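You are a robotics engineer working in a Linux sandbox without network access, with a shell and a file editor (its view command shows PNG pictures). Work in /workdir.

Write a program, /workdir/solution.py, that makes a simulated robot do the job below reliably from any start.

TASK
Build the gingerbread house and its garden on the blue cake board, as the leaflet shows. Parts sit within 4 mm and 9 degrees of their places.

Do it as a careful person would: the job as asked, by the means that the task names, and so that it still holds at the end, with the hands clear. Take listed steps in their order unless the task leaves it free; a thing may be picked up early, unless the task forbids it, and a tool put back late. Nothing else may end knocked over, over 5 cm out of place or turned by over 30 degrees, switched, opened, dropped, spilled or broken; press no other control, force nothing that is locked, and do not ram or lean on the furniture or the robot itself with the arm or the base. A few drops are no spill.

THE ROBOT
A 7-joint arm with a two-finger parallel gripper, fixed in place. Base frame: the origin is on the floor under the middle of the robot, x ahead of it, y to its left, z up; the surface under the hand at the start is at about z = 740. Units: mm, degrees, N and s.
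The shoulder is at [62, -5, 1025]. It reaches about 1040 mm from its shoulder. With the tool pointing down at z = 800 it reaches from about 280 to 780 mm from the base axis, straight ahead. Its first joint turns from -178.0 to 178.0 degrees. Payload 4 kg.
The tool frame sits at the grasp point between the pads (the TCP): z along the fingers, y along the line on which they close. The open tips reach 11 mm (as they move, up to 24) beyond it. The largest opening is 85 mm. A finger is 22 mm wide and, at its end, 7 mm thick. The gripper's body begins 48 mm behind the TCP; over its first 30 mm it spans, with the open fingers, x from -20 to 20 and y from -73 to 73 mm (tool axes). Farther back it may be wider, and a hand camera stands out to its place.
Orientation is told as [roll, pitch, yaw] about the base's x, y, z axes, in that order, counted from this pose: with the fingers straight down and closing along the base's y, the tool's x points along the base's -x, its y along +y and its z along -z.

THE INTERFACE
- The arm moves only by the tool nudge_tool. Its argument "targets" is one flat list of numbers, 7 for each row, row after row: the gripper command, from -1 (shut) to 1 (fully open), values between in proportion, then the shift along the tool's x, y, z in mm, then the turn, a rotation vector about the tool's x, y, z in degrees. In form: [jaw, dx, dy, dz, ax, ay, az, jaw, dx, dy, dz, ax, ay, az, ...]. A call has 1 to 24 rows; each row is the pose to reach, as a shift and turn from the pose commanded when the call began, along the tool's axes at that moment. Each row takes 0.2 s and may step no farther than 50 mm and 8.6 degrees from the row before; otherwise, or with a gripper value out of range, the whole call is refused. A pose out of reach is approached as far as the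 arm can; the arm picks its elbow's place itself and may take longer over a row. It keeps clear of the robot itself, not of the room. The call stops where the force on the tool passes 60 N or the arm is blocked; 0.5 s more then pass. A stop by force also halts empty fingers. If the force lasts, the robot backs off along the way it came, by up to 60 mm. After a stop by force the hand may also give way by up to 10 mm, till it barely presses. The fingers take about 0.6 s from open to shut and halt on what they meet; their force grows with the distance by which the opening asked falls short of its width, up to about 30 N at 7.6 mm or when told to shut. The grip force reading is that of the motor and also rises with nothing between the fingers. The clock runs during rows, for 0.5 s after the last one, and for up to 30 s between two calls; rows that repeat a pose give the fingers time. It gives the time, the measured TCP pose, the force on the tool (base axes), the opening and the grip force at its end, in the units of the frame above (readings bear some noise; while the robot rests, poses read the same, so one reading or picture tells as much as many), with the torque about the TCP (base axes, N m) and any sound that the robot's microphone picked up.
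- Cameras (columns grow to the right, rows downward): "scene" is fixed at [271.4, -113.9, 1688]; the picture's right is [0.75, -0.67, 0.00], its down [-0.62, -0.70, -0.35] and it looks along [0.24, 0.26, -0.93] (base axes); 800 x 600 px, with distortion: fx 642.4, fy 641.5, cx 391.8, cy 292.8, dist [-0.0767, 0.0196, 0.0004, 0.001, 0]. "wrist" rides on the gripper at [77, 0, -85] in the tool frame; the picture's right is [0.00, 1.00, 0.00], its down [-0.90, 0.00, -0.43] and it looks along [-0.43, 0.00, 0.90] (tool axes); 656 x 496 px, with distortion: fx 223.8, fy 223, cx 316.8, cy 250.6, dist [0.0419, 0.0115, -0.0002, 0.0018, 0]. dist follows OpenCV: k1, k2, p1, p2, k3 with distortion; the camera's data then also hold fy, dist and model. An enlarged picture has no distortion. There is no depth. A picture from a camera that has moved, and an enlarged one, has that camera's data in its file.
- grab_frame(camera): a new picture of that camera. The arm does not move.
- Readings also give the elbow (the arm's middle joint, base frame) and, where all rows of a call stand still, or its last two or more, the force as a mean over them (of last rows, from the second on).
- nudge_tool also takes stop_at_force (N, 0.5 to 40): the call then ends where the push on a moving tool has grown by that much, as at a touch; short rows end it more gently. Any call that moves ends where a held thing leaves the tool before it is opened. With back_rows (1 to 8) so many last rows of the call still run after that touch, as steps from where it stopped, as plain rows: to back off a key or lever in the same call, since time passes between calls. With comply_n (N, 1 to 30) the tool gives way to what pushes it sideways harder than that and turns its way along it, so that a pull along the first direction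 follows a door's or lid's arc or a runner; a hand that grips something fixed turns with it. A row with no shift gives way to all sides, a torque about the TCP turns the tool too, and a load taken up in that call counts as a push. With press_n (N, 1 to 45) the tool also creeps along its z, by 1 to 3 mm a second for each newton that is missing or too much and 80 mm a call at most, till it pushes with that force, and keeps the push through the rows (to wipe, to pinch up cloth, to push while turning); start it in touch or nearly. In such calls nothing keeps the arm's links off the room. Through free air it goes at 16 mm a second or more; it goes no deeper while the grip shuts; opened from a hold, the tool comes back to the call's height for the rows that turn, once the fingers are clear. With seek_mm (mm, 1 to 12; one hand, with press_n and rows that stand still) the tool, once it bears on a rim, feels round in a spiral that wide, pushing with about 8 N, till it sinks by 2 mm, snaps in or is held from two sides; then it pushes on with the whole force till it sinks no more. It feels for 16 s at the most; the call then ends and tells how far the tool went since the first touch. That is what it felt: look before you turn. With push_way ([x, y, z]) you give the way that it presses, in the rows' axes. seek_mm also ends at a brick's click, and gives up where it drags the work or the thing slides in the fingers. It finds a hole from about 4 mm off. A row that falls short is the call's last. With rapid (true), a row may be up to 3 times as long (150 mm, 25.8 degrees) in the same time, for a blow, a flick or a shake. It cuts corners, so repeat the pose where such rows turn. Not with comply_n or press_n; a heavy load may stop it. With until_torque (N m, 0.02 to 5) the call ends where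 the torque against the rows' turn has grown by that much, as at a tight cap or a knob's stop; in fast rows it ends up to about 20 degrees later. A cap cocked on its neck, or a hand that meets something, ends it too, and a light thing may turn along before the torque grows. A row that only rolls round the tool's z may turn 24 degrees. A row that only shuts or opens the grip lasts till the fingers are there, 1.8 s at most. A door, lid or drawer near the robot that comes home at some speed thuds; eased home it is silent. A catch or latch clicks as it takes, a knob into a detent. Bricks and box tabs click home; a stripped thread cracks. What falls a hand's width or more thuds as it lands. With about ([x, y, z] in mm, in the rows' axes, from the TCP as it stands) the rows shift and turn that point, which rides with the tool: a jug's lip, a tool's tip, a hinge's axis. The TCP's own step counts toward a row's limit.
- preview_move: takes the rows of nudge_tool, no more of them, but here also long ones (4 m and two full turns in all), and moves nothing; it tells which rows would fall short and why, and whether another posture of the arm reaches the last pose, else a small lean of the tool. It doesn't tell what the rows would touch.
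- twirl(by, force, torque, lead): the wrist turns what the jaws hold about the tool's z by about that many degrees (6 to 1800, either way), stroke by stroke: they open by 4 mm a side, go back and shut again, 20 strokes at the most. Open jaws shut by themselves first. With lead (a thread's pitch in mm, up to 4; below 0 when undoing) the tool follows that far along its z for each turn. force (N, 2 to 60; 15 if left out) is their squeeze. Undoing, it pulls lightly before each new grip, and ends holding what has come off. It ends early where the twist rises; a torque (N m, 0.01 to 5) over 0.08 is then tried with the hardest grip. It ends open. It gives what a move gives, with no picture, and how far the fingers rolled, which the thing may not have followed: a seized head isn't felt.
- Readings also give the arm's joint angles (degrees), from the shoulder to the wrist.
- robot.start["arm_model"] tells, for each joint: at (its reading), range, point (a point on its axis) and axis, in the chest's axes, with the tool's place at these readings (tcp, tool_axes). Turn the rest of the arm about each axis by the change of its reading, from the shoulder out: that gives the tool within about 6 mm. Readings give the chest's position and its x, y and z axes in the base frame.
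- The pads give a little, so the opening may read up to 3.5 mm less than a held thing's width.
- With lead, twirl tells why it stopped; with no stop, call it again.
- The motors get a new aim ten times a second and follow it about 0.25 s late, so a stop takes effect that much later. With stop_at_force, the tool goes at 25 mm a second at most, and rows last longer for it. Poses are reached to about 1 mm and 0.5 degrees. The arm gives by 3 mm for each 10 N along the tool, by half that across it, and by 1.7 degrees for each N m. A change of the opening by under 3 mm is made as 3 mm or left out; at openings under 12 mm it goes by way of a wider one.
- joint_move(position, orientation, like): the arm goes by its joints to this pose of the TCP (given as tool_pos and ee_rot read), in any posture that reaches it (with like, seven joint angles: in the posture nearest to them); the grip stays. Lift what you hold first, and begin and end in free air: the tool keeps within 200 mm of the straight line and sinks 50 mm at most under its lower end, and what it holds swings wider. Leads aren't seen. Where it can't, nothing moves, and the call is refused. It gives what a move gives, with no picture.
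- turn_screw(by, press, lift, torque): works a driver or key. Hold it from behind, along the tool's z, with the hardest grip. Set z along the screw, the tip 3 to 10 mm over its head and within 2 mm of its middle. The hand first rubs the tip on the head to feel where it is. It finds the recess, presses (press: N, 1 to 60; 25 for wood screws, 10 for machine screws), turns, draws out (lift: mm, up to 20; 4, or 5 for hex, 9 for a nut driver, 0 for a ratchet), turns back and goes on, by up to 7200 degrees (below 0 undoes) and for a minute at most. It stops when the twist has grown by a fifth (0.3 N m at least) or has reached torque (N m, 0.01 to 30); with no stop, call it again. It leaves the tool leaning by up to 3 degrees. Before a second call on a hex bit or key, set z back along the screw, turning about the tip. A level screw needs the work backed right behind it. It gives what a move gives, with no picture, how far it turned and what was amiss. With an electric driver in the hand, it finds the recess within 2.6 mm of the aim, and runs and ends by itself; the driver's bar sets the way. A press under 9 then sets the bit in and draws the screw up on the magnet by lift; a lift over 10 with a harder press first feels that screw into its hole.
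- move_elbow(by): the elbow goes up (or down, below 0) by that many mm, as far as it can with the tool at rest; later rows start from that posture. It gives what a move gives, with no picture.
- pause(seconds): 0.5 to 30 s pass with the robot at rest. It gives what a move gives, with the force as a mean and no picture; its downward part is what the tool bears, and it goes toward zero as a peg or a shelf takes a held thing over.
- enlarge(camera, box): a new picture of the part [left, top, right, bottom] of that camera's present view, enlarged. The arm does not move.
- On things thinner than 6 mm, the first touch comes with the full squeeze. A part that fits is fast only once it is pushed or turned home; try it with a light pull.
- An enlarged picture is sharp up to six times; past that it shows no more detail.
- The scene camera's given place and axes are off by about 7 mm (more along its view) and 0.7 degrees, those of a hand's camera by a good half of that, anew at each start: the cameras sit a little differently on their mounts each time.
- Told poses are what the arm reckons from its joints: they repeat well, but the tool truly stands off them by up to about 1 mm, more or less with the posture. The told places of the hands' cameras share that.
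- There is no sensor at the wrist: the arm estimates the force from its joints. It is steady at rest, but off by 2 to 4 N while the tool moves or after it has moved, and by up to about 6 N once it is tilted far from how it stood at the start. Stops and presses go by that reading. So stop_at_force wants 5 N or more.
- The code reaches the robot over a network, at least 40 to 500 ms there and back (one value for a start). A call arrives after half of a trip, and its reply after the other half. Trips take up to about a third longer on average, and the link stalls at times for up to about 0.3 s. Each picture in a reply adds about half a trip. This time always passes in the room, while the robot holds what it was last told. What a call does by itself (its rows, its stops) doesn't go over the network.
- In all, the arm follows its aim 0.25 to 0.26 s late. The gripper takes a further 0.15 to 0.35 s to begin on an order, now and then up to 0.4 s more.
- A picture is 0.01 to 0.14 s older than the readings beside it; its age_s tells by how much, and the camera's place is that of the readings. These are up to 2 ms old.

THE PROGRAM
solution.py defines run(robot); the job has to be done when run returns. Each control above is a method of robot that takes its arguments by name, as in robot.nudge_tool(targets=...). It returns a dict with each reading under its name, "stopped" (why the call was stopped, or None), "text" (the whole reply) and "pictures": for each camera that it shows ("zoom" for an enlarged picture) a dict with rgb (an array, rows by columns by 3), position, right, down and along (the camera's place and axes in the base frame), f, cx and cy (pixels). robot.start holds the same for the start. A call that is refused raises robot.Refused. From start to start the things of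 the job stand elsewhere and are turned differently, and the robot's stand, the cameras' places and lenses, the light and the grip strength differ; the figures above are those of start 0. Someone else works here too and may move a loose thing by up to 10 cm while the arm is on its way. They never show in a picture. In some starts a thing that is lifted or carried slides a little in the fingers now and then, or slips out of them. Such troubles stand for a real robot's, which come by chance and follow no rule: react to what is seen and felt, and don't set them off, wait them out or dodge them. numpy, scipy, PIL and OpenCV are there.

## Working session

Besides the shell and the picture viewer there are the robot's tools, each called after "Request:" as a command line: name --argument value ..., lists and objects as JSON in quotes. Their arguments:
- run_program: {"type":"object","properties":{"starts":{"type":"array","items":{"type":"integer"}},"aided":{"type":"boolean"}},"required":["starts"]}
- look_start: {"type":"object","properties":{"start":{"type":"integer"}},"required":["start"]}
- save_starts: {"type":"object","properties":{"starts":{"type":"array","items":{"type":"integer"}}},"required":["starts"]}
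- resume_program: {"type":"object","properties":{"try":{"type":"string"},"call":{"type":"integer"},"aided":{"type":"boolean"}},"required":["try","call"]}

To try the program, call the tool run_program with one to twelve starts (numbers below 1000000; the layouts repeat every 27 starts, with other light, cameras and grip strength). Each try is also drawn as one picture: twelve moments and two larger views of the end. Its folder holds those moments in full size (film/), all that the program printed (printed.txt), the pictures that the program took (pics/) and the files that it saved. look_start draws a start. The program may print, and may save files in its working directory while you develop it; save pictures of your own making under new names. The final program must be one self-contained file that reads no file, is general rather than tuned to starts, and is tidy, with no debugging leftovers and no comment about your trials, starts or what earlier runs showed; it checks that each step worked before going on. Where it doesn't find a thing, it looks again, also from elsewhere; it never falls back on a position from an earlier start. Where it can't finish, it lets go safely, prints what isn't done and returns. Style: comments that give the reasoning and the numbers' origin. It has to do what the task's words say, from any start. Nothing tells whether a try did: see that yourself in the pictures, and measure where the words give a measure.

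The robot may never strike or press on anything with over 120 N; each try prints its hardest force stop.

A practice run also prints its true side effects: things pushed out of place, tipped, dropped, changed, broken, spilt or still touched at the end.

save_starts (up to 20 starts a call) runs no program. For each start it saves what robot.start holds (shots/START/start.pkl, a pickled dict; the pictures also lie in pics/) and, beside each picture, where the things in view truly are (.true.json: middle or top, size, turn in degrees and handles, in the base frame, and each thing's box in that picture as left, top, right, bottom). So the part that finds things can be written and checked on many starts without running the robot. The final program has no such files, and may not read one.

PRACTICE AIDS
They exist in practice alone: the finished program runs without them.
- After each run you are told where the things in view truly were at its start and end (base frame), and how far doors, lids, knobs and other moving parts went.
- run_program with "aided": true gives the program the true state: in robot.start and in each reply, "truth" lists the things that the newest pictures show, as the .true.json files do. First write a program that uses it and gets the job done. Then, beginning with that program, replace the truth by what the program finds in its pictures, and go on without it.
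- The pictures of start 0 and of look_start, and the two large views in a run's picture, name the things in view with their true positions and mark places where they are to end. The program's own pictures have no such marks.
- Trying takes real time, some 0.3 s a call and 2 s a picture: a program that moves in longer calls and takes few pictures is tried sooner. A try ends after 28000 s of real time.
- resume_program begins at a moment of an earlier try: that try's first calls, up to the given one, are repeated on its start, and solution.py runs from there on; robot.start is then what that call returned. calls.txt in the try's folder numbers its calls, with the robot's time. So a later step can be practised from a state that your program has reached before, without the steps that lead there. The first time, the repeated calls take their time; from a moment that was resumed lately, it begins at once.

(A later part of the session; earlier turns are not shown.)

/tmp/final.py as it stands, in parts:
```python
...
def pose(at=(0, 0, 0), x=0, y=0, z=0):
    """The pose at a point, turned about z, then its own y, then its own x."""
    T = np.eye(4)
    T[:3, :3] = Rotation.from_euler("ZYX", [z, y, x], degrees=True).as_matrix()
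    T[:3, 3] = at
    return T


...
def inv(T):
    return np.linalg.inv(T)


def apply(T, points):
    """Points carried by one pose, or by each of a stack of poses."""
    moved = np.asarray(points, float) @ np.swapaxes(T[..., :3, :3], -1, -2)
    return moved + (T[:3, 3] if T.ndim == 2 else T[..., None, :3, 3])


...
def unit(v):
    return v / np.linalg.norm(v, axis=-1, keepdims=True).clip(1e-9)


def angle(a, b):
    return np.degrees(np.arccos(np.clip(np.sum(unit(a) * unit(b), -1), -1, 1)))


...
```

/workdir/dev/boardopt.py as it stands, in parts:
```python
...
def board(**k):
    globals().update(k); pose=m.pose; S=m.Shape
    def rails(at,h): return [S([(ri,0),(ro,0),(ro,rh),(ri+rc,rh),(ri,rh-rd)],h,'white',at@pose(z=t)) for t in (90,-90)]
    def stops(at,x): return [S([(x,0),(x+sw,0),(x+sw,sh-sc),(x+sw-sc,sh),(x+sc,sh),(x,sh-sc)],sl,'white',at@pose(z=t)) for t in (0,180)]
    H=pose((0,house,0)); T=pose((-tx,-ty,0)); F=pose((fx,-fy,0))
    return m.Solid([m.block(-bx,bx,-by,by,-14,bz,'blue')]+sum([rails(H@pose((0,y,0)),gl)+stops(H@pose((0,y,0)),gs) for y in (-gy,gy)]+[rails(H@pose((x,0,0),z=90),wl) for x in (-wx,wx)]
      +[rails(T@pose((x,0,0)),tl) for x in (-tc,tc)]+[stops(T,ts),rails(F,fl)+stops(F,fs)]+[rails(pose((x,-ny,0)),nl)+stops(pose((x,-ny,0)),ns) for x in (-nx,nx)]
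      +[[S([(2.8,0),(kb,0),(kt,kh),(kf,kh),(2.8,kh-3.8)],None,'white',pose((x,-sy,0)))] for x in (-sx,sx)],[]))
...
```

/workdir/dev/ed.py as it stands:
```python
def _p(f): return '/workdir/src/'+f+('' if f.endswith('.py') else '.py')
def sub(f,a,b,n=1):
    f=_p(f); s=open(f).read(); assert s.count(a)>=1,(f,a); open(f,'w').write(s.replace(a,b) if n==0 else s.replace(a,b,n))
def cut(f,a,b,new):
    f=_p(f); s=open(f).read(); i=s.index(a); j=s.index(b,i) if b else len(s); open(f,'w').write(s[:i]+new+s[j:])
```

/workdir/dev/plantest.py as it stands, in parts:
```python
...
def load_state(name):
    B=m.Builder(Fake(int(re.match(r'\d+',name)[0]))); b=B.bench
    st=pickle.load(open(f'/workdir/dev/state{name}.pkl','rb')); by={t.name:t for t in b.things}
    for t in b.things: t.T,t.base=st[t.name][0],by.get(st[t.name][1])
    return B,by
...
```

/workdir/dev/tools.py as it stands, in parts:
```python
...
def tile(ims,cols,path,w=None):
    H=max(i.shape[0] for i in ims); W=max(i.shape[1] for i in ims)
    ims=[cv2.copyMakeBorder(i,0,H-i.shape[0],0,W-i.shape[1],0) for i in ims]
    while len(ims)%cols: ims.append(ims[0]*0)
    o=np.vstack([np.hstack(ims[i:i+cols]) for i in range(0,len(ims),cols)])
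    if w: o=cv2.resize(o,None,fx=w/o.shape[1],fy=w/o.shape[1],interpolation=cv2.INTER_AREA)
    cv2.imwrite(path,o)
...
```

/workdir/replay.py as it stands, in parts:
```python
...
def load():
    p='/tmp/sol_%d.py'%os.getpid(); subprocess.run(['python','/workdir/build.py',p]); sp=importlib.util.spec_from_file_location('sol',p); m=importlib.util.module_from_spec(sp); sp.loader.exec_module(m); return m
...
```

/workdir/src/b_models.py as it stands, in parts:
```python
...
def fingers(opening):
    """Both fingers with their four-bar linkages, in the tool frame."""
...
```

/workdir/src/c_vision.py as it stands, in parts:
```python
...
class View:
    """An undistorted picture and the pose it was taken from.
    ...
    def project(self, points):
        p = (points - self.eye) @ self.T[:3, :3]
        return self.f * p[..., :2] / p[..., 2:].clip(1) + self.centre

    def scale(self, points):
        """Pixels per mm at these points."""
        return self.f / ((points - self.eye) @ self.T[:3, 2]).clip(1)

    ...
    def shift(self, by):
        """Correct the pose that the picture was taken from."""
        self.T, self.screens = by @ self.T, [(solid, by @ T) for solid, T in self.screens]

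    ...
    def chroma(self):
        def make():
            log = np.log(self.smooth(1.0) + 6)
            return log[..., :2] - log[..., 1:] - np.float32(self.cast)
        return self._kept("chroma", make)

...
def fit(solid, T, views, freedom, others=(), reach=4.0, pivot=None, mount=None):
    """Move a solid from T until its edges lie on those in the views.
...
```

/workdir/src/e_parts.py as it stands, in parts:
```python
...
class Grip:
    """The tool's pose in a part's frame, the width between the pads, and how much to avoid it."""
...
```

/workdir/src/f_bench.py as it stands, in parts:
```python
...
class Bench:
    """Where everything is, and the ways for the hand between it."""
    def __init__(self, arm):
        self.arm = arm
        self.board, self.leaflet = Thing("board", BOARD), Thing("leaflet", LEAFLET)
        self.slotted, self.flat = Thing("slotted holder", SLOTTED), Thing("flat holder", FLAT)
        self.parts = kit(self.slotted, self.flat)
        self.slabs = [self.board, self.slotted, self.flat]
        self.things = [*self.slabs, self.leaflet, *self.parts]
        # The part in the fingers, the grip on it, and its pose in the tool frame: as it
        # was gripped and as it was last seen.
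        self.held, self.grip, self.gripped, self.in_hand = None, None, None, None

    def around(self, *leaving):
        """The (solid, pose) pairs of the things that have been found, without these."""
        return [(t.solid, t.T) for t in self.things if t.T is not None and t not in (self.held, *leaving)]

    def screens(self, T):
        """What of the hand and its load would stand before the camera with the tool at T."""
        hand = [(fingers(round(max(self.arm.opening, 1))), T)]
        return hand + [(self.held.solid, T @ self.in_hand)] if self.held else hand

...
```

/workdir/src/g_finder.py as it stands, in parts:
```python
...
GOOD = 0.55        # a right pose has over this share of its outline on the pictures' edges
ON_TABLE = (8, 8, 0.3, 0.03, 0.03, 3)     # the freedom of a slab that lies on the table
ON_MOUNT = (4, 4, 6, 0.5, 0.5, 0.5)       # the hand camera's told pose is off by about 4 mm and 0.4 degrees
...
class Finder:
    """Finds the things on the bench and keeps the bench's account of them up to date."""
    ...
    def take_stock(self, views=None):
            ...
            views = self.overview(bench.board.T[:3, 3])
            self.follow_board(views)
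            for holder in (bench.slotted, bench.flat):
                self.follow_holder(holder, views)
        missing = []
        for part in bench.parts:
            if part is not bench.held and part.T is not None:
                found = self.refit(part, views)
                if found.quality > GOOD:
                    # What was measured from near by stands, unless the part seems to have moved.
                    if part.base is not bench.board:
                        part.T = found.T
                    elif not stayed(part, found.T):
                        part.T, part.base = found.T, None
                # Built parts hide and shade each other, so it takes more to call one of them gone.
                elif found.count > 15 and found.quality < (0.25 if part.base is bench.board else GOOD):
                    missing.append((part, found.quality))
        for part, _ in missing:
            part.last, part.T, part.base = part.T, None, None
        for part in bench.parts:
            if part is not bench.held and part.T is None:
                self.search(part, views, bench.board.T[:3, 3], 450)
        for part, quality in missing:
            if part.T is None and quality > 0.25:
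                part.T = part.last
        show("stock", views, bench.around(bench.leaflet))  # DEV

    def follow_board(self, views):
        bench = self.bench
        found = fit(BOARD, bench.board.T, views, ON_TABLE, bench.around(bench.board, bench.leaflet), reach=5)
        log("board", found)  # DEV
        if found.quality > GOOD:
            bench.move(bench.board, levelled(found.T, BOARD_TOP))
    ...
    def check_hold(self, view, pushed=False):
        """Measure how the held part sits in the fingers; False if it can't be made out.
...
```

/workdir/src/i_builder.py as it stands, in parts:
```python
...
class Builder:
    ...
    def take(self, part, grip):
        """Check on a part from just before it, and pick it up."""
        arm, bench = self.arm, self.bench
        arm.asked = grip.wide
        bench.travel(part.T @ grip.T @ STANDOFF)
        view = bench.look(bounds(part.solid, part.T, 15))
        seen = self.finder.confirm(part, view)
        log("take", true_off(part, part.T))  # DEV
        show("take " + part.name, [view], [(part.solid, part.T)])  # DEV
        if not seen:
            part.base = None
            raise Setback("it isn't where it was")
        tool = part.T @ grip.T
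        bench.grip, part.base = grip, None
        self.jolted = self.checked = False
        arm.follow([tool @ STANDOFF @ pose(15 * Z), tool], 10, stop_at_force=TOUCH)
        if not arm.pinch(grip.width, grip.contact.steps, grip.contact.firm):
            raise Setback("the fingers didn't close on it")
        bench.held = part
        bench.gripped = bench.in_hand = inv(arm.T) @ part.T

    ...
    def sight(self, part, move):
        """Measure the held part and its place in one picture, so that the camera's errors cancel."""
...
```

```bash
cd /workdir && cat > dev/holdtest.py <<'E'
import sys,glob,pickle,time,itertools; sys.path.insert(0,'/workdir')
from replay import load
import numpy as np, cv2
m=load(); m._state['dir']='/tmp'
from types import SimpleNamespace as NS
def sequences(pat='*'):
    for f in sorted(glob.glob(f'/workdir/holds/{pat}.pkl')):
        R=pickle.load(open(f,'rb'))
        for k,g in itertools.groupby(R,key=lambda r:r['take']): yield list(g)
def setup(r):
    arm=NS(camera=r['camera'],opening=r['opening']); b=m.Bench(arm)
    for t in b.things: t.T=r['things'][t.name]
    b.held=next(p for p in b.parts if p.name==r['name'])
    T,w,piv=r['grip']; b.grip=m.Grip(T,w,m.BALL if w>10 else m.ROD,0,piv[:3,3],11); b.gripped=b.in_hand=r['gripped']
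    return b,m.Finder(b)
def view(r,b):
    v=m.View(dict(rgb=r['rgb'],f=r['f'],cx=r['c'][0],cy=r['c'][1]),r['T'],r['cast']); v.screens=b.screens(v.T@m.inv(r['camera'])); return v
def upright(r): return m.angle((r['T']@m.inv(r['camera'])@r['after'])[:3,2],m.Z)<20
def crop(r,H,size=150,mm=16):
    P=r['T']@m.inv(r['camera'])@H; v=m.View(dict(rgb=r['rgb'],f=r['f'],cx=r['c'][0],cy=r['c'][1]),r['T'])
    e=m.apply(P,-m.STICK*m.Z); c=v.project(e); s=size/(2*mm*v.scale(e))
    M=np.array([[s,0,size/2-s*c[0]],[0,s,size/2-s*c[1]]]); im=cv2.warpAffine((255*(r['rgb'][...,::-1]/255)**.7).astype(np.uint8),M,(size,size),flags=cv2.INTER_CUBIC)
    a=np.arange(10)*np.pi/5
    for uv in v.project(m.apply(P,np.c_[2*np.cos(a),2*np.sin(a),np.full(10,-m.STICK)])):
        q=M@np.r_[uv,1]; cv2.circle(im,(int(q[0]*8),int(q[1]*8)),5,(255,0,255),-1,cv2.LINE_AA,3)
    return im
if __name__=='__main__':
    tiles=[]
    for seq in sequences(sys.argv[1]):
        if not upright(seq[0]): continue
        b,F=setup(seq[0]); s=''; t0=time.time(); ends=[]
        seq=[r for r in seq if upright(r)][:3]
        for r in seq:
            if r['pushed']: break
            b.board.T=r['things']['board']; ok=F.check_hold(view(r,b))
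            W=(r['T']@m.inv(r['camera']))[:3,:3]
            e=lambda H:(W@(m.apply(H,-m.STICK*m.Z)-m.apply(r['gripped'],-m.STICK*m.Z)))[:2]
            s+=' | old %s new %s%s'%(np.round(e(r['after']),1),np.round(e(b.in_hand),1),'' if ok else ' UNSEEN')
        im=crop(seq[0],b.in_hand); cv2.putText(im,seq[0]['run'][9:]+seq[0]['name'][0]+str(seq[0]['take']),(2,12),0,.45,(0,255,255),1); tiles.append(im)
        print(seq[0]['run'][9:],seq[0]['name'][0],seq[0]['take'],'w%.1f'%b.grip.width,s,'%.1fs'%(time.time()-t0),flush=True)
    while len(tiles)%10: tiles.append(tiles[0]*0)
    cv2.imwrite(sys.argv[2],np.vstack([np.hstack(tiles[i:i+10]) for i in range(0,len(tiles),10)]))
E
python - <<'E'
import sys; sys.path.insert(0,'/workdir/dev')
from ed import *
sub('g_finder.py','''        if found.quality > GOOD:
            bench.in_hand = inv(tool) @ found.T
        return found.quality > GOOD
''','''        if found.quality > GOOD:
            bench.in_hand = inv(tool) @ (self.find_stick(found.T, bare) if part.kind.round and not pushed else found.T)
        return found.quality > GOOD

    def find_stick(self, T, view):
        """The pose of a held lollipop whose head is as at T. It may have turned by some degrees as the
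        pads closed, and its grey stick hardly shows before a socket or a rail. So it is looked
        for at several leans, and in all the pictures since the head last shifted in the fingers."""
        bench = self.bench
        tool = view.T @ inv(self.arm.camera)
        if bench.slip(inv(tool) @ T) > SLIP:
            bench.glimpses = []
        for earlier in bench.glimpses:
            earlier.shift(view.T @ inv(earlier.T))
        bench.glimpses.append(view)
        upright = shifted(tool @ bench.gripped, T[:3, 3] - (tool @ bench.gripped)[:3, 3])
        fits = []
        for x, y in itertools.product((0, -4, 4), repeat=2):
            found = fit(bench.held.solid, upright @ pose(x=x, y=y), bench.glimpses, (0.3, 0.3, 0.3, 3, 3, 0.1), reach=3)
            # Each point that is on an edge speaks for a lean, and each that isn't against it; a hidden one does neither.
            evidence = found.support * (found.count + 15) - 0.2 * found.count
            fits.append((evidence - (angle(found.T[:3, 2], upright[:3, 2]) / 5) ** 2, found.T))
        return max(fits, key=lambda pair: pair[0])[1]
''')
sub('g_finder.py','''ON_TABLE = (8''','''SLIP = 0.55        # mm; a held part that stays put seems to move by 0.2 mm at most from picture to picture
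ON_TABLE = (8''')
sub('f_bench.py','''        self.held, self.grip, self.gripped, self.in_hand = None, None, None, None
''','''        self.held, self.grip, self.gripped, self.in_hand = None, None, None, None
        self.glimpses = []        # the pictures of it since it last shifted there

    def slip(self, H):
        """How far a pose in the tool frame is from the held part's, across the camera's line of sight."""
        return np.linalg.norm(np.cross((H - self.in_hand)[:3, 3], unit((H - self.arm.camera)[:3, 3])))
''')
sub('i_builder.py','''        bench.held = part
''','''        bench.held, bench.glimpses = part, []
''')
E
cat /tmp/dump.log | grep -c runs/; python dev/holdtest.py '*' /tmp/m.jpg | sed 's/\[ */[/g; s/  */ /g'
```

```text
23
62 r 10 w22.0 | old [0. 1.3] new [0. 1.3] | old [0. 1.3] new [-0.9 0.7] 1.0s
62 y 12 w22.6 | old [0. 0.8] new [0.1 0.6] | old [-2.2 0.7] new [0.4 0.5] | old [0.3 0.6] new [0.4 0.6] 1.4s
78 r 11 w20.2 | old [-1.1 -0.7] new [-1.1 -0.6] | old [-1.2 -0.6] new [-1.1 -0.6] 1.0s
78 y 12 w22.0 | old [0.5 -1.8] new [0.5 -1.7] | old [-4.9 -0.9] new [-5. -0.8] | old [0.3 -1.7] new [0.3 -1.8] 1.5s
98 r 11 w22.6 | old [-0.5 0.9] new [-2.5 0.9] | old [-2.4 0.9] new [-2.5 0.9] 1.0s
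98 y 13 w22.0 | old [2.6 0.9] new [6.4 1. ] | old [3.3 -3.8] new [2.1 -3.4] | old [0.3 1.7] new [7.7 -0.7] 1.5s
98 y 14 w22.6 | old [-0.5 -0.5] new [-0.5 -0.5] | old [-0.3 -0.5] new [-0.3 -0.5] 0.9s
92 r 10 w22.0 | old [0.6 1.3] new [0.8 1.5] | old [-0.2 0.8] new [-0.6 0.6] 0.9s
92 y 11 w22.0 | old [-0.6 0.9] new [-2.2 -0.2] | old [-1.9 0. ] new [-2.2 -0.2] 1.0s
102 r 12 w22.6 | old [-1.4 -0.7] new [-1.5 -0.6] | old [-1.5 -0.6] new [-1.4 -0.5] 0.9s
102 y 13 w22.6 | old [-0.3 -0.4] new [-0.4 -0.5] | old [-1.2 -1. ] new [-1.2 -0.9] 0.9s
106 r 10 w22.0 | old [0.6 -0.2] new [0.4 -0.2] | old [0.7 -0.1] new [0.4 -0. ] 1.0s
106 y 11 w22.0 | old [-0.2 -0.8] new [-0.3 -0.8] | old [-0.1 -0.7] new [-0.2 -0.7] 1.0s
107 r 10 w22.0 | old [1.5 0.3] new [1.5 0.3] | old [0.6 -0.4] new [0.1 -0.6] 0.9s
107 y 11 w22.0 | old [2.3 -0.4] new [2.3 -0.4] | old [2. -0.5] new [2.3 -0.5] 1.0s
81 r 13 w20.2 | old [-0.1 -0.3] new [-0.1 -0.3] | old [-0. -0.4] new [-0.1 -0.3] 0.9s
81 y 14 w22.0 | old [1.8 3.1] new [1.7 3.1] | old [1. 2.8] new [1.7 3.1] 0.9s
99 r 10 w22.0 | old [-0.5 1.2] new [-0.5 1.2] | old [-0.4 1.2] new [-0.5 1.2] 0.9s
99 y 11 w22.2 | old [-0.1 0.7] new [-0.1 0.8] | old [0.1 0.6] new [-0.1 0.8] 0.8s
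108 r 11 w20.2 | old [-0.6 -1.2] new [-0.6 -1.2] | old [-0.6 -1.1] new [-0.6 -1.1] 0.9s
108 r 12 w22.6 | old [-0.8 0.3] new [-0.8 0.3] | old [1.1 -0.3] new [-0.8 0.4] | old [0.1 -0.6] new [-0.9 0.4] 1.3s
108 y 13 w22.0 | old [-1.6 -0.4] new [-1.6 -0.4] | old [-1.3 -0.3] new [-1.6 -0.4] 0.9s
109 r 10 w22.0 | old [-0.4 -0.4] new [-0.4 -0.4] | old [-0.4 -0.3] new [-0.5 -0.4] 0.9s
109 y 11 w20.9 | old [0.3 -0.2] new [0.5 -0.4] | old [0. 0.1] new [0.6 -0.5] 0.8s
112 r 10 w22.2 | old [-0.5 -0.8] new [-0.4 -0.8] | old [-0.8 -1.1] new [-1.2 -1.4] 0.8s
112 y 12 w22.0 | old [-0.7 -1.7] new [-8.5 -3.1] | old [-0.7 -1.7] new [-0.1 -8.4] 0.8s
116 r 11 w22.0 | old [0.5 1.7] new [0.4 1.6] | old [0.5 1.5] new [0.4 1.6] 0.9s
116 y 13 w22.6 | old [-0.3 -0.3] new [-0.3 -0.3] | old [-0.2 -0.4] new [-0.3 -0.3] 0.8s
113 r 10 w22.6 | old [0.6 0.7] new [0.5 0.7] | old [0.5 0.7] new [0.5 0.7] 0.9s
113 y 11 w20.9 | old [0.6 0.2] new [0.4 -0.1] | old [0.2 0.4] new [0.1 1.7] 0.8s
140 r 10 w22.6 | old [-0.5 1. ] new [-0.5 1.1] | old [-0.5 1.1] new [-0.5 1.1] 0.9s
140 y 11 w21.7 | old [-0.7 -0.1] new [-0.5 -0.4] | old [-0.6 -0.1] new [-1.2 0.1] 0.8s
152 r 11 w22.6 | old [1.2 -0.9] new [0.9 -1. ] | old [1. -1.] new [0.9 -0.9] 0.8s
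152 y 13 w22.6 | old [-0.3 -1.1] new [-0.4 -1. ] | old [-0.4 -1.1] new [-0.4 -1. ] 0.8s
33 r 10 w22.0 | old [-0.9 0.2] new [-1. 0.2] | old [-0.9 0.2] new [-1. 0.3] 0.9s
33 y 11 w22.0 | old [0.1 0.8] new [0. 0.8] | old [0.1 0.9] new [-0.1 0.8] 0.9s
43 r 10 w22.0 | old [-1.1 1.1] new [-1.1 1.1] | old [-1.1 1.1] new [-1.1 1.2] 0.9s
43 y 11 w22.0 | old [0.7 1.6] new [0.7 1.6] | old [0.8 1.7] new [0.8 1.6] 0.9s
200 r 10 w22.0 | old [0.1 1.1] new [0.1 1.1] | old [-0.1 1. ] new [0.1 1.2] 0.9s
200 y 11 w22.0 | old [-0.6 0.5] new [-0.6 0.5] | old [-0.5 0.6] new [-0.8 0.4] 0.9s
201 r 10 w22.0 | old [1.4 0.6] new [1.3 0.6] | old [1.4 0.6] new [1.3 0.7] 0.9s
201 y 11 w22.0 | old [0.7 -0.6] new [0.6 -0.6] | old [0.8 -0.6] new [0.6 -0.6] 0.9s
203 r 10 w22.0 | old [0.8 0.2] new [0.8 0.2] | old [0.4 -0.1] new [-0. -0.3] 0.9s
203 y 12 w22.0 | old [-0.3 -0.3] new [-5.7 -2.3] | old [-0.2 -0.5] new [-3. -5.] 0.8s
204 r 10 w22.0 | old [-0.7 -0.7] new [-0.7 -0.7] | old [-0.7 -0.6] new [-0.7 -0.6] 0.9s
204 y 13 w22.0 | old [-1. -1.3] new [-7.5 -0.1] | old [-0.7 -0.1] new [-6.9 0.6] 0.8s
205 r 11 w22.0 | old [0.6 -0.3] new [-0. -0.5] | old [-0.5 -0.7] new [-0.8 -0.9] 1.0s
205 r 13 w22.6 | old [-2.9 -4. ] new [-2.9 -4.1] | old [0.8 -0.9] new [-2.8 -3.9] | old [1.1 -0.5] new [-2.9 -4. ] 1.5s
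205 r 14 w22.6 | old [-0.3 -0.5] new [-0.3 -0.4] | old [-0.3 -0.6] new [-0.3 -0.5] 0.8s
205 y 15 w22.0 | old [1.2 -0.7] new [-0.6 -0.8] | old [1.2 -0.7] new [-0.5 -0.8] 0.9s
```

View /tmp/m.jpg

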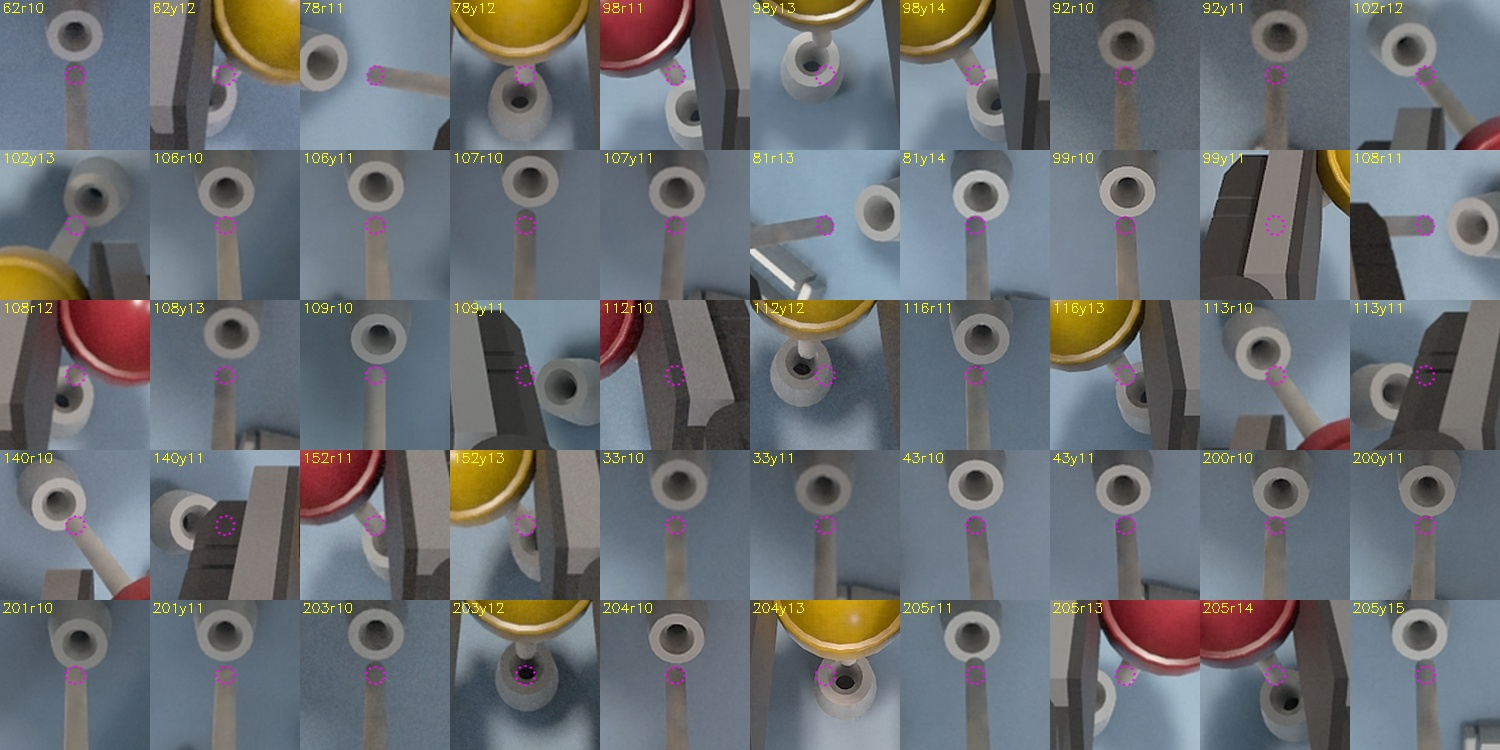

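```bash
cd /workdir && python - <<'E'
import sys; sys.path.insert(0,'/workdir/dev')
from holdtest import *
tiles=[]
for seq in sequences():
    r=seq[0]
    if not upright(r): continue
    b,F=setup(r); v=view(r,b); c=v.chroma(); w=c[...,0]+c[...,1]
    r=dict(r); r['rgb']=cv2.applyColorMap(((w+0.5)/0.7*255).clip(0,255).astype(np.uint8),cv2.COLORMAP_TURBO)[...,::-1]
    r['rgb']=(255*(r['rgb']/255)**(1/.7)).astype(np.uint8)
    im=crop(r,r['after']); cv2.putText(im,r['run'][9:]+r['name'][0]+str(r['take']),(2,12),0,.45,(255,255,255),1); tiles.append(im)
bar=cv2.applyColorMap(np.tile(np.linspace(0,255,1500).astype(np.uint8),(20,1)),cv2.COLORMAP_TURBO)
for k in range(8): cv2.putText(bar,'%.1f'%(k*.1-.5),(int(k/7*1470),15),0,.5,(255,255,255),1)
while len(tiles)%10: tiles.append(tiles[0]*0)
cv2.imwrite('/tmp/m.jpg',np.vstack([np.hstack(tiles[i:i+10]) for i in range(0,len(tiles),10)]+[bar]))
E
```

```text
(no output)
```

```bash
cd /workdir && ls && wc -l src/*.py && diff -rq src bak/src_041; ls holds | head -50
```

```text
bak
build.py
data
dev
dump.py
holds
mosaic.py
pics
replay.py
runs
shots
solution.py
src
start0
   318 src/a_geom.py
   147 src/b_models.py
   402 src/c_vision.py
   202 src/d_arm.py
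   225 src/e_parts.py
   208 src/f_bench.py
   431 src/g_finder.py
   185 src/h_planner.py
   245 src/i_builder.py
    91 src/z_dev.py
  2454 total
Files src/e_parts.py and bak/src_041/e_parts.py differ
Files src/f_bench.py and bak/src_041/f_bench.py differ
Files src/g_finder.py and bak/src_041/g_finder.py differ
Files src/i_builder.py and bak/src_041/i_builder.py differ
035_start62.pkl
035_start78.pkl
035_start98.pkl
037_start92.pkl
039_start102.pkl
039_start106.pkl
039_start107.pkl
039_start81.pkl
039_start99.pkl
040_start108.pkl
040_start109.pkl
040_start112.pkl
040_start116.pkl
041_start113.pkl
041_start140.pkl
041_start152.pkl
041_start33.pkl
041_start43.pkl
042_start200.pkl
042_start201.pkl
042_start202.pkl
042_start203.pkl
042_start204.pkl
042_start205.pkl
```

```bash
cd /workdir && diff -ru bak/src_041 src
```

```text
diff -ru bak/src_041/e_parts.py src/e_parts.py
--- bak/src_041/e_parts.py	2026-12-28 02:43:12.742939318 +0000
+++ src/e_parts.py	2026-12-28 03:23:21.285501031 +0000
@@ -105,16 +105,20 @@
     held = [g for axis in level_axes(15) for g in grips(0 * Z, axis, 22, BALL, [0], [8])]
     for lean, around, roll in itertools.product((20, 35, 45, 55, 80, 100, 120), range(0, 360, 30), range(0, 180, 15)):
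         _, closing, back = (pose(y=lean, z=around) @ pose(z=roll))[:3, :3].T
-        # The pads meet either the band round the head or the ball beside it.
+        # The pads meet either the band round the head or the ball beside it. More than 18 degrees
+        # off the band's plane, its edge may skid on them till the ball takes over, with that much less squeeze.
         width = 2 * max(10.1, 11 * np.hypot(*closing[:2]) + 2.6 * abs(closing[2]))
-        head, cost = (0 * Z, closing, width, BALL, [0]), (min(lean, 50) / 60) ** 2
+        skid = (width - 20.2) * (abs(closing[2]) > np.sin(np.radians(18)))
+        head, cost = (0 * Z, closing, width, BALL, [0]), (min(lean, 50) / 60) ** 2 + 3 * skid
         held += grips(*head, [8, 5], cost=cost, way=-back)
         held += grips(*head, [5], [0, -6, 6], cost + 2, -back, spare=6)
-    for grip in held:
-        # To be aimed at its socket, the stick must not be behind the head as the camera sees it.
-        # Nor must it be seen side on, which hides its lean toward the camera.
+    # To be aimed at its socket, the stick's end must not be behind a finger or the head as the
+    # camera sees it. Nor must the stick be seen side on, which hides its lean toward the camera.
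+    ends = apply(inv([grip.T for grip in held]), [(x, y, -STICK) for x in (-2, 2) for y in (-2, 2)])
+    hidden = fingers(22).hides(ends.reshape(-1, 3), np.array(CAMERA, float), -1).reshape(len(held), -1)
+    for grip, share in zip(held, hidden.mean(1)):
         sight = angle(apply(grip.T, CAMERA), Z)
-        grip.blind = ((26 - sight).clip(0) / 8) ** 2 + ((sight - 48).clip(0) / 10) ** 2
+        grip.blind = 8 * share + ((26 - sight).clip(0) / 8) ** 2 + ((sight - 48).clip(0) / 10) ** 2
     for along, around in itertools.product((25, 35, 45), range(0, 360, 30)):
         back, closing, _ = pose(z=around)[:3, :3].T
         for grip in grips(-along * Z, closing, 4, ROD, either_way(0, 12, 25, 40), [4, 2.5], cost=6, way=-back):
diff -ru bak/src_041/f_bench.py src/f_bench.py
--- bak/src_041/f_bench.py	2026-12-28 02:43:12.742796708 +0000
+++ src/f_bench.py	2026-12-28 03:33:58.286283205 +0000
@@ -57,6 +57,11 @@
         # The part in the fingers, the grip on it, and its pose in the tool frame: as it
         # was gripped and as it was last seen.
         self.held, self.grip, self.gripped, self.in_hand = None, None, None, None
+        self.glimpses = []        # the pictures of it since it last shifted there
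+
+    def slip(self, H):
+        """How far a pose in the tool frame is from the held part's, across the camera's line of sight."""
+        return np.linalg.norm(np.cross((H - self.in_hand)[:3, 3], unit((H - self.arm.camera)[:3, 3])))
 
     def around(self, *leaving):
         """The (solid, pose) pairs of the things that have been found, without these."""
diff -ru bak/src_041/g_finder.py src/g_finder.py
--- bak/src_041/g_finder.py	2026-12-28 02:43:12.742752758 +0000
+++ src/g_finder.py	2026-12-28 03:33:58.285662814 +0000
@@ -3,6 +3,7 @@
 # ------------------------------------------------------------------ finding things
 
 GOOD = 0.55        # a right pose has over this share of its outline on the pictures' edges
+SLIP = 0.55        # mm; a held part that stays put seems to move by 0.2 mm at most from picture to picture
 ON_TABLE = (8, 8, 0.3, 0.03, 0.03, 3)     # the freedom of a slab that lies on the table
 ON_MOUNT = (4, 4, 6, 0.5, 0.5, 0.5)       # the hand camera's told pose is off by about 4 mm and 0.4 degrees
 
@@ -372,9 +373,29 @@
                 log("slid", "q%.2f/%.2f s%.2f n%d" % (slid.quality, slid.weakest, slid.support, slid.count), untwist(inv(tool @ grip.pivot) @ slid.T @ grip.T @ grip.pivot), true_off(part, slid.T))  # DEV
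                 found, bench.gripped = slid, inv(tool) @ slid.T
         if found.quality > GOOD:
-            bench.in_hand = inv(tool) @ found.T
+            bench.in_hand = inv(tool) @ (self.find_stick(found.T, bare) if part.kind.round and not pushed else found.T)
         return found.quality > GOOD
 
+    def find_stick(self, T, view):
+        """The pose of a held lollipop whose head is as at T. It may have turned by some degrees as the
+        pads closed, and its grey stick hardly shows before a socket or a rail. So it is looked
+        for at several leans, and in all the pictures since the head last shifted in the fingers."""
+        bench = self.bench
+        tool = view.T @ inv(self.arm.camera)
+        if bench.slip(inv(tool) @ T) > SLIP:
+            bench.glimpses = []
+        for earlier in bench.glimpses:
+            earlier.shift(view.T @ inv(earlier.T))
+        bench.glimpses.append(view)
+        upright = shifted(tool @ bench.gripped, T[:3, 3] - (tool @ bench.gripped)[:3, 3])
+        fits = []
+        for x, y in itertools.product((0, -4, 4), repeat=2):
+            found = fit(bench.held.solid, upright @ pose(x=x, y=y), bench.glimpses, (0.3, 0.3, 0.3, 3, 3, 0.1), reach=3)
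+            # Each point that is on an edge speaks for a lean, and each that isn't against it; a hidden one does neither.
+            evidence = found.support * (found.count + 15) - 0.2 * found.count
+            fits.append((evidence - (angle(found.T[:3, 2], upright[:3, 2]) / 5) ** 2, found.T))
+        return max(fits, key=lambda pair: pair[0])[1]
+
     def search(self, part, views, centre, reach):
         """Look through the views for a part that may be lying anywhere within reach."""
         bench, kind = self.bench, part.kind
diff -ru bak/src_041/i_builder.py src/i_builder.py
--- bak/src_041/i_builder.py	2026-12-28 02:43:12.743007598 +0000
+++ src/i_builder.py	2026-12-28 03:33:58.286894386 +0000
@@ -34,7 +34,7 @@
         arm.follow([tool @ STANDOFF @ pose(15 * Z), tool], 10, stop_at_force=TOUCH)
         if not arm.pinch(grip.width, grip.contact.steps, grip.contact.firm):
             raise Setback("the fingers didn't close on it")
-        bench.held = part
+        bench.held, bench.glimpses = part, []
         bench.gripped = bench.in_hand = inv(arm.T) @ part.T
 
     def target(self, part, move):
```

```bash
cd /workdir && cat src/i_builder.py
```

```text
from h_planner import *  # DEV

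# ------------------------------------------------------------------ building

TOUCH = 8.0        # N; the force reading itself wanders by up to 4 N while the arm moves
HOLDING = 0.45     # N; empty fingers read 0.3 N at most, and a gentle grip may relax to under 1 N
TRIES = 16         # moves, setbacks and recoveries allowed for one part


class Builder:
    def __init__(self, robot):
        self.arm = Arm(robot)
        self.bench = Bench(self.arm)
        self.finder, self.planner = Finder(self.bench), Planner(self.bench)
        self.jolted = False       # the held part may have shifted in the fingers
        self.doubts = collections.Counter()
        self.checked = False      # nothing has been touched since the last look at everything

    def take(self, part, grip):
        """Check on a part from just before it, and pick it up."""
        arm, bench = self.arm, self.bench
        arm.asked = grip.wide
        bench.travel(part.T @ grip.T @ STANDOFF)
        view = bench.look(bounds(part.solid, part.T, 15))
        seen = self.finder.confirm(part, view)
        log("take", true_off(part, part.T))  # DEV
        show("take " + part.name, [view], [(part.solid, part.T)])  # DEV
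        if not seen:
            part.base = None
            raise Setback("it isn't where it was")
        tool = part.T @ grip.T
        bench.grip, part.base = grip, None
        self.jolted = self.checked = False
        arm.follow([tool @ STANDOFF @ pose(15 * Z), tool], 10, stop_at_force=TOUCH)
        if not arm.pinch(grip.width, grip.contact.steps, grip.contact.firm):
            raise Setback("the fingers didn't close on it")
        bench.held, bench.glimpses = part, []
        bench.gripped = bench.in_hand = inv(arm.T) @ part.T

    def target(self, part, move):
        """Where the part is to go. If it has to fit other parts, it follows them as they stand, 55 mm up."""
        place = move.place
        if move.base is self.bench.board and part.guides:
            offsets = [apply(inv(move.base.T) @ g.T, 55 * Z) - apply(g.goal, 55 * Z) for g in part.guides]
            place = shifted(place, np.mean(offsets, 0).clip(-2.5, 2.5) * part.follows)
        return move.base.T @ place

    def aim(self, part, move, height):
        """The tool's pose that has the held part so high over its place."""
        return shifted(self.target(part, move), height * Z) @ inv(self.bench.in_hand)

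    def sight(self, part, move):
        """Measure the held part and its place in one picture, so that the camera's errors cancel."""
        bench, finder = self.bench, self.finder
        place = move.base.T @ move.place
        view = bench.look(np.r_[bounds(part.solid, place, 25), bounds(part.solid, self.arm.T @ bench.in_hand)])
        seen = finder.check_hold(view)
        if self.arm.squeeze < HOLDING:
            raise Setback("it has slipped out of the fingers")
        # A part that can't be made out is taken anew, unless that has been tried before.
        if not seen and move.base is bench.board and self.doubts[part] < 2:
            show("put " + part.name, [view], [], bench)  # DEV
            self.doubts[part] += 1
            self.jolted = True
            raise Setback("it doesn't sit in the fingers as it did")
        if move.base is bench.board:
            if not finder.check_board(view, place):
                raise Setback("the board isn't where it was")
            for guide in part.guides:
                finder.confirm(guide, view, (0.7, 0.25, 0.2, 0.25, 0.2, 0.25), 0.8)
        show("put " + part.name, [view], [(BOARD, bench.board.T)] + [(p.solid, p.T) for p in part.guides], bench)  # DEV

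    def probe(self, part, move):
        """Put a lollipop's stick 5 mm into its socket, and see that it has gone in. One that
        stands on the rim pushes the head up through the fingers with too little force to be felt."""
        arm, bench = self.arm, self.bench
        arm.follow([self.aim(part, move, SOCKET_TOP - 5)], 6, stop_at_force=TOUCH)
        self.check_push()
        if (arm.T @ bench.in_hand - self.target(part, move))[2, 3] > SOCKET_TOP - 2:
            self.jolted = True
            raise Setback("it has missed its socket")

    def check_push(self):
        bench = self.bench
        view = bench.look(bounds(bench.held.solid, self.arm.T @ bench.in_hand, 15))
        self.finder.check_hold(view, pushed=True)
        show("push", [view], [], bench)  # DEV

    def put(self, part, move):
        """Bring the held part down on its place, looking on the way, and see how it stands there."""
        arm, bench = self.arm, self.bench
        high, low = part.kind.stages
        bench.travel(self.aim(part, move, high))
        self.sight(part, move)
        heights = [high - 2, low]
        for _ in range(3):
            arm.follow([self.aim(part, move, h) for h in heights], 10, stop_at_force=TOUCH)
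            self.sight(part, move)
            distance, turn = apart(arm.T @ bench.in_hand, shifted(self.target(part, move), low * Z))
            log("off by", distance, turn)  # DEV
            if distance < 2 and turn < 2:
                break
            heights = [low]
        path = [self.aim(part, move, low - 1)]
        if move.base is bench.board and part.kind.round:
            arm.follow(path, 6, stop_at_force=TOUCH)
            self.probe(part, move)
            path = []
        elif move.base is bench.board:
            path += list(self.planner.entry(part, self.target(part, move)))
        try:
            arm.follow([*path, self.aim(part, move, 0.3)], 6, stop_at_force=TOUCH)
        except Setback:
            # A touch this near to the seat is only the part arriving there.
            if apart(arm.T, self.aim(part, move, 0))[0] > 3:
                raise
        part.T = arm.T @ bench.in_hand
        log("seated", *part.kind.error(part.T, move.base.T @ move.place))  # DEV
        self.let_go()
        self.finder.study(part, [bench.look(bounds(part.solid, part.T, 25))])
        log("left", *part.kind.error(part.T, move.base.T @ move.place), true_err(part, bench))  # DEV

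    def let_go(self):
        arm, bench = self.arm, self.bench
        arm.jaw(bench.grip.wide)
        bench.held = bench.grip = None
        arm.follow([arm.aim @ STANDOFF], 15)

    def recover(self):
        """After a setback: get the hand clear, and see how things stand."""
        arm, bench = self.arm, self.bench
        if bench.held:
            # The arm stops where a part falls out. If it hasn't, the part was never lifted.
            last = arm.T @ bench.in_hand if arm.stopped else bench.held.T
            if arm.stopped:
                self.jolted = True
                self.check_push()
            arm.send([arm.aim])
            if arm.squeeze < HOLDING:
                bench.held.last, bench.held.T = last, None
                self.let_go()
        elif bench.grip:
            self.let_go()
        self.finder.take_stock()
        self.checked = not bench.held

    def locate(self, part):
        if part.T is None:
            self.finder.seek(part)
        if part.base is not part.holder:
            self.finder.study(part)

    def carry(self, part, move):
        if not move:
            raise Setback(f"no grip can move the {part.name}")
        # A grip that has been tried is a little less welcome the next time.
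        self.planner.failures[part, move.grip] += 1
        if not self.bench.held:
            self.take(part, move.grip)
        self.put(part, move)

    def advance(self, part):
        """Make the next move with a part that isn't known to be in its place."""
        bench, planner = self.bench, self.planner
        if not bench.held:
            self.locate(part)
        blocker = planner.blocker(part)
        if bench.held:
            # Put down, it can be measured well and be taken anew.
            due = part is self.undone()[0] and not (self.jolted or blocker)
            self.carry(part, due and planner.plan(part) or planner.aside(part))
        elif not bench.in_place(part):
            move = None if blocker else planner.plan(part)
            other = blocker or planner.hindrance(part, move.cost)
            if other is None:
                self.carry(part, move)
            else:
                self.locate(other)
                if not bench.in_place(other):
                    self.carry(other, planner.aside(other))
        if bench.in_place(part):
            part.base = bench.board

    def undone(self):
        bench = self.bench
        return [p for p in bench.parts if p.base is not bench.board or not bench.in_place(p)]

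    def survey(self):
        for attempt in range(3):
            try:
                return self.finder.survey()
            except Setback as trouble:
                log("SETBACK survey", trouble)  # DEV
                if attempt == 2:
                    raise
                print(f"looking again: {trouble}")

    def build(self):
        """Work through the leaflet's steps, always on the first part that isn't in its place.
        The job is done when a last look from above, with the hand clear, finds none."""
        self.survey()
        if MODE != "full": return {"survey": survey_only, "pinch": pinch_test}[MODE](self)  # DEV
        tries, shaken = collections.Counter(), False
        while self.undone() or not self.checked:
            part = self.bench.held or next(iter(self.undone()), None)
            tries[part] += 1
            if tries[part] > TRIES:
                raise Setback("too many setbacks")
            try:
                if shaken or part is None:
                    self.recover()
                    shaken = False
                else:
                    self.advance(part)
            except Setback as trouble:
                print(f"{part.name if part else 'last look'}: {trouble}")
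                log("SETBACK", part and part.name, trouble)  # DEV
                shaken = True

    def give_up(self):
        """Put down what is in the hand, if need be just where it is, and move the hand up."""
        arm, bench = self.arm, self.bench
        if bench.held:
            with contextlib.suppress(Setback):
                self.carry(bench.held, self.planner.aside(bench.held))
        if bench.held:
            lowest = apply(arm.T, bench.moving_points())[:, 2].min()
            with contextlib.suppress(Setback):
                arm.follow([shifted(arm.aim, (TABLE_TOP - lowest) * Z)], 6, stop_at_force=TOUCH)
        with contextlib.suppress(Setback):
            if bench.grip:
                self.let_go()
            arm.follow([arm.chain.drawn_in(shifted(arm.aim, 80 * Z))])


def run(robot):
    robot = Tape(robot) if type(robot).__name__ not in ("Replay", "Fake") else robot  # DEV
    builder = Builder(robot)
    _state["builder"], _state["bench"] = builder, builder.bench  # DEV
    try:
        builder.build()
        print("All parts are in their places.")
    except Setback as trouble:
        builder.give_up()
        print(f"Stopped: {trouble}. Not in place: {', '.join(p.name for p in builder.undone())}.")
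```

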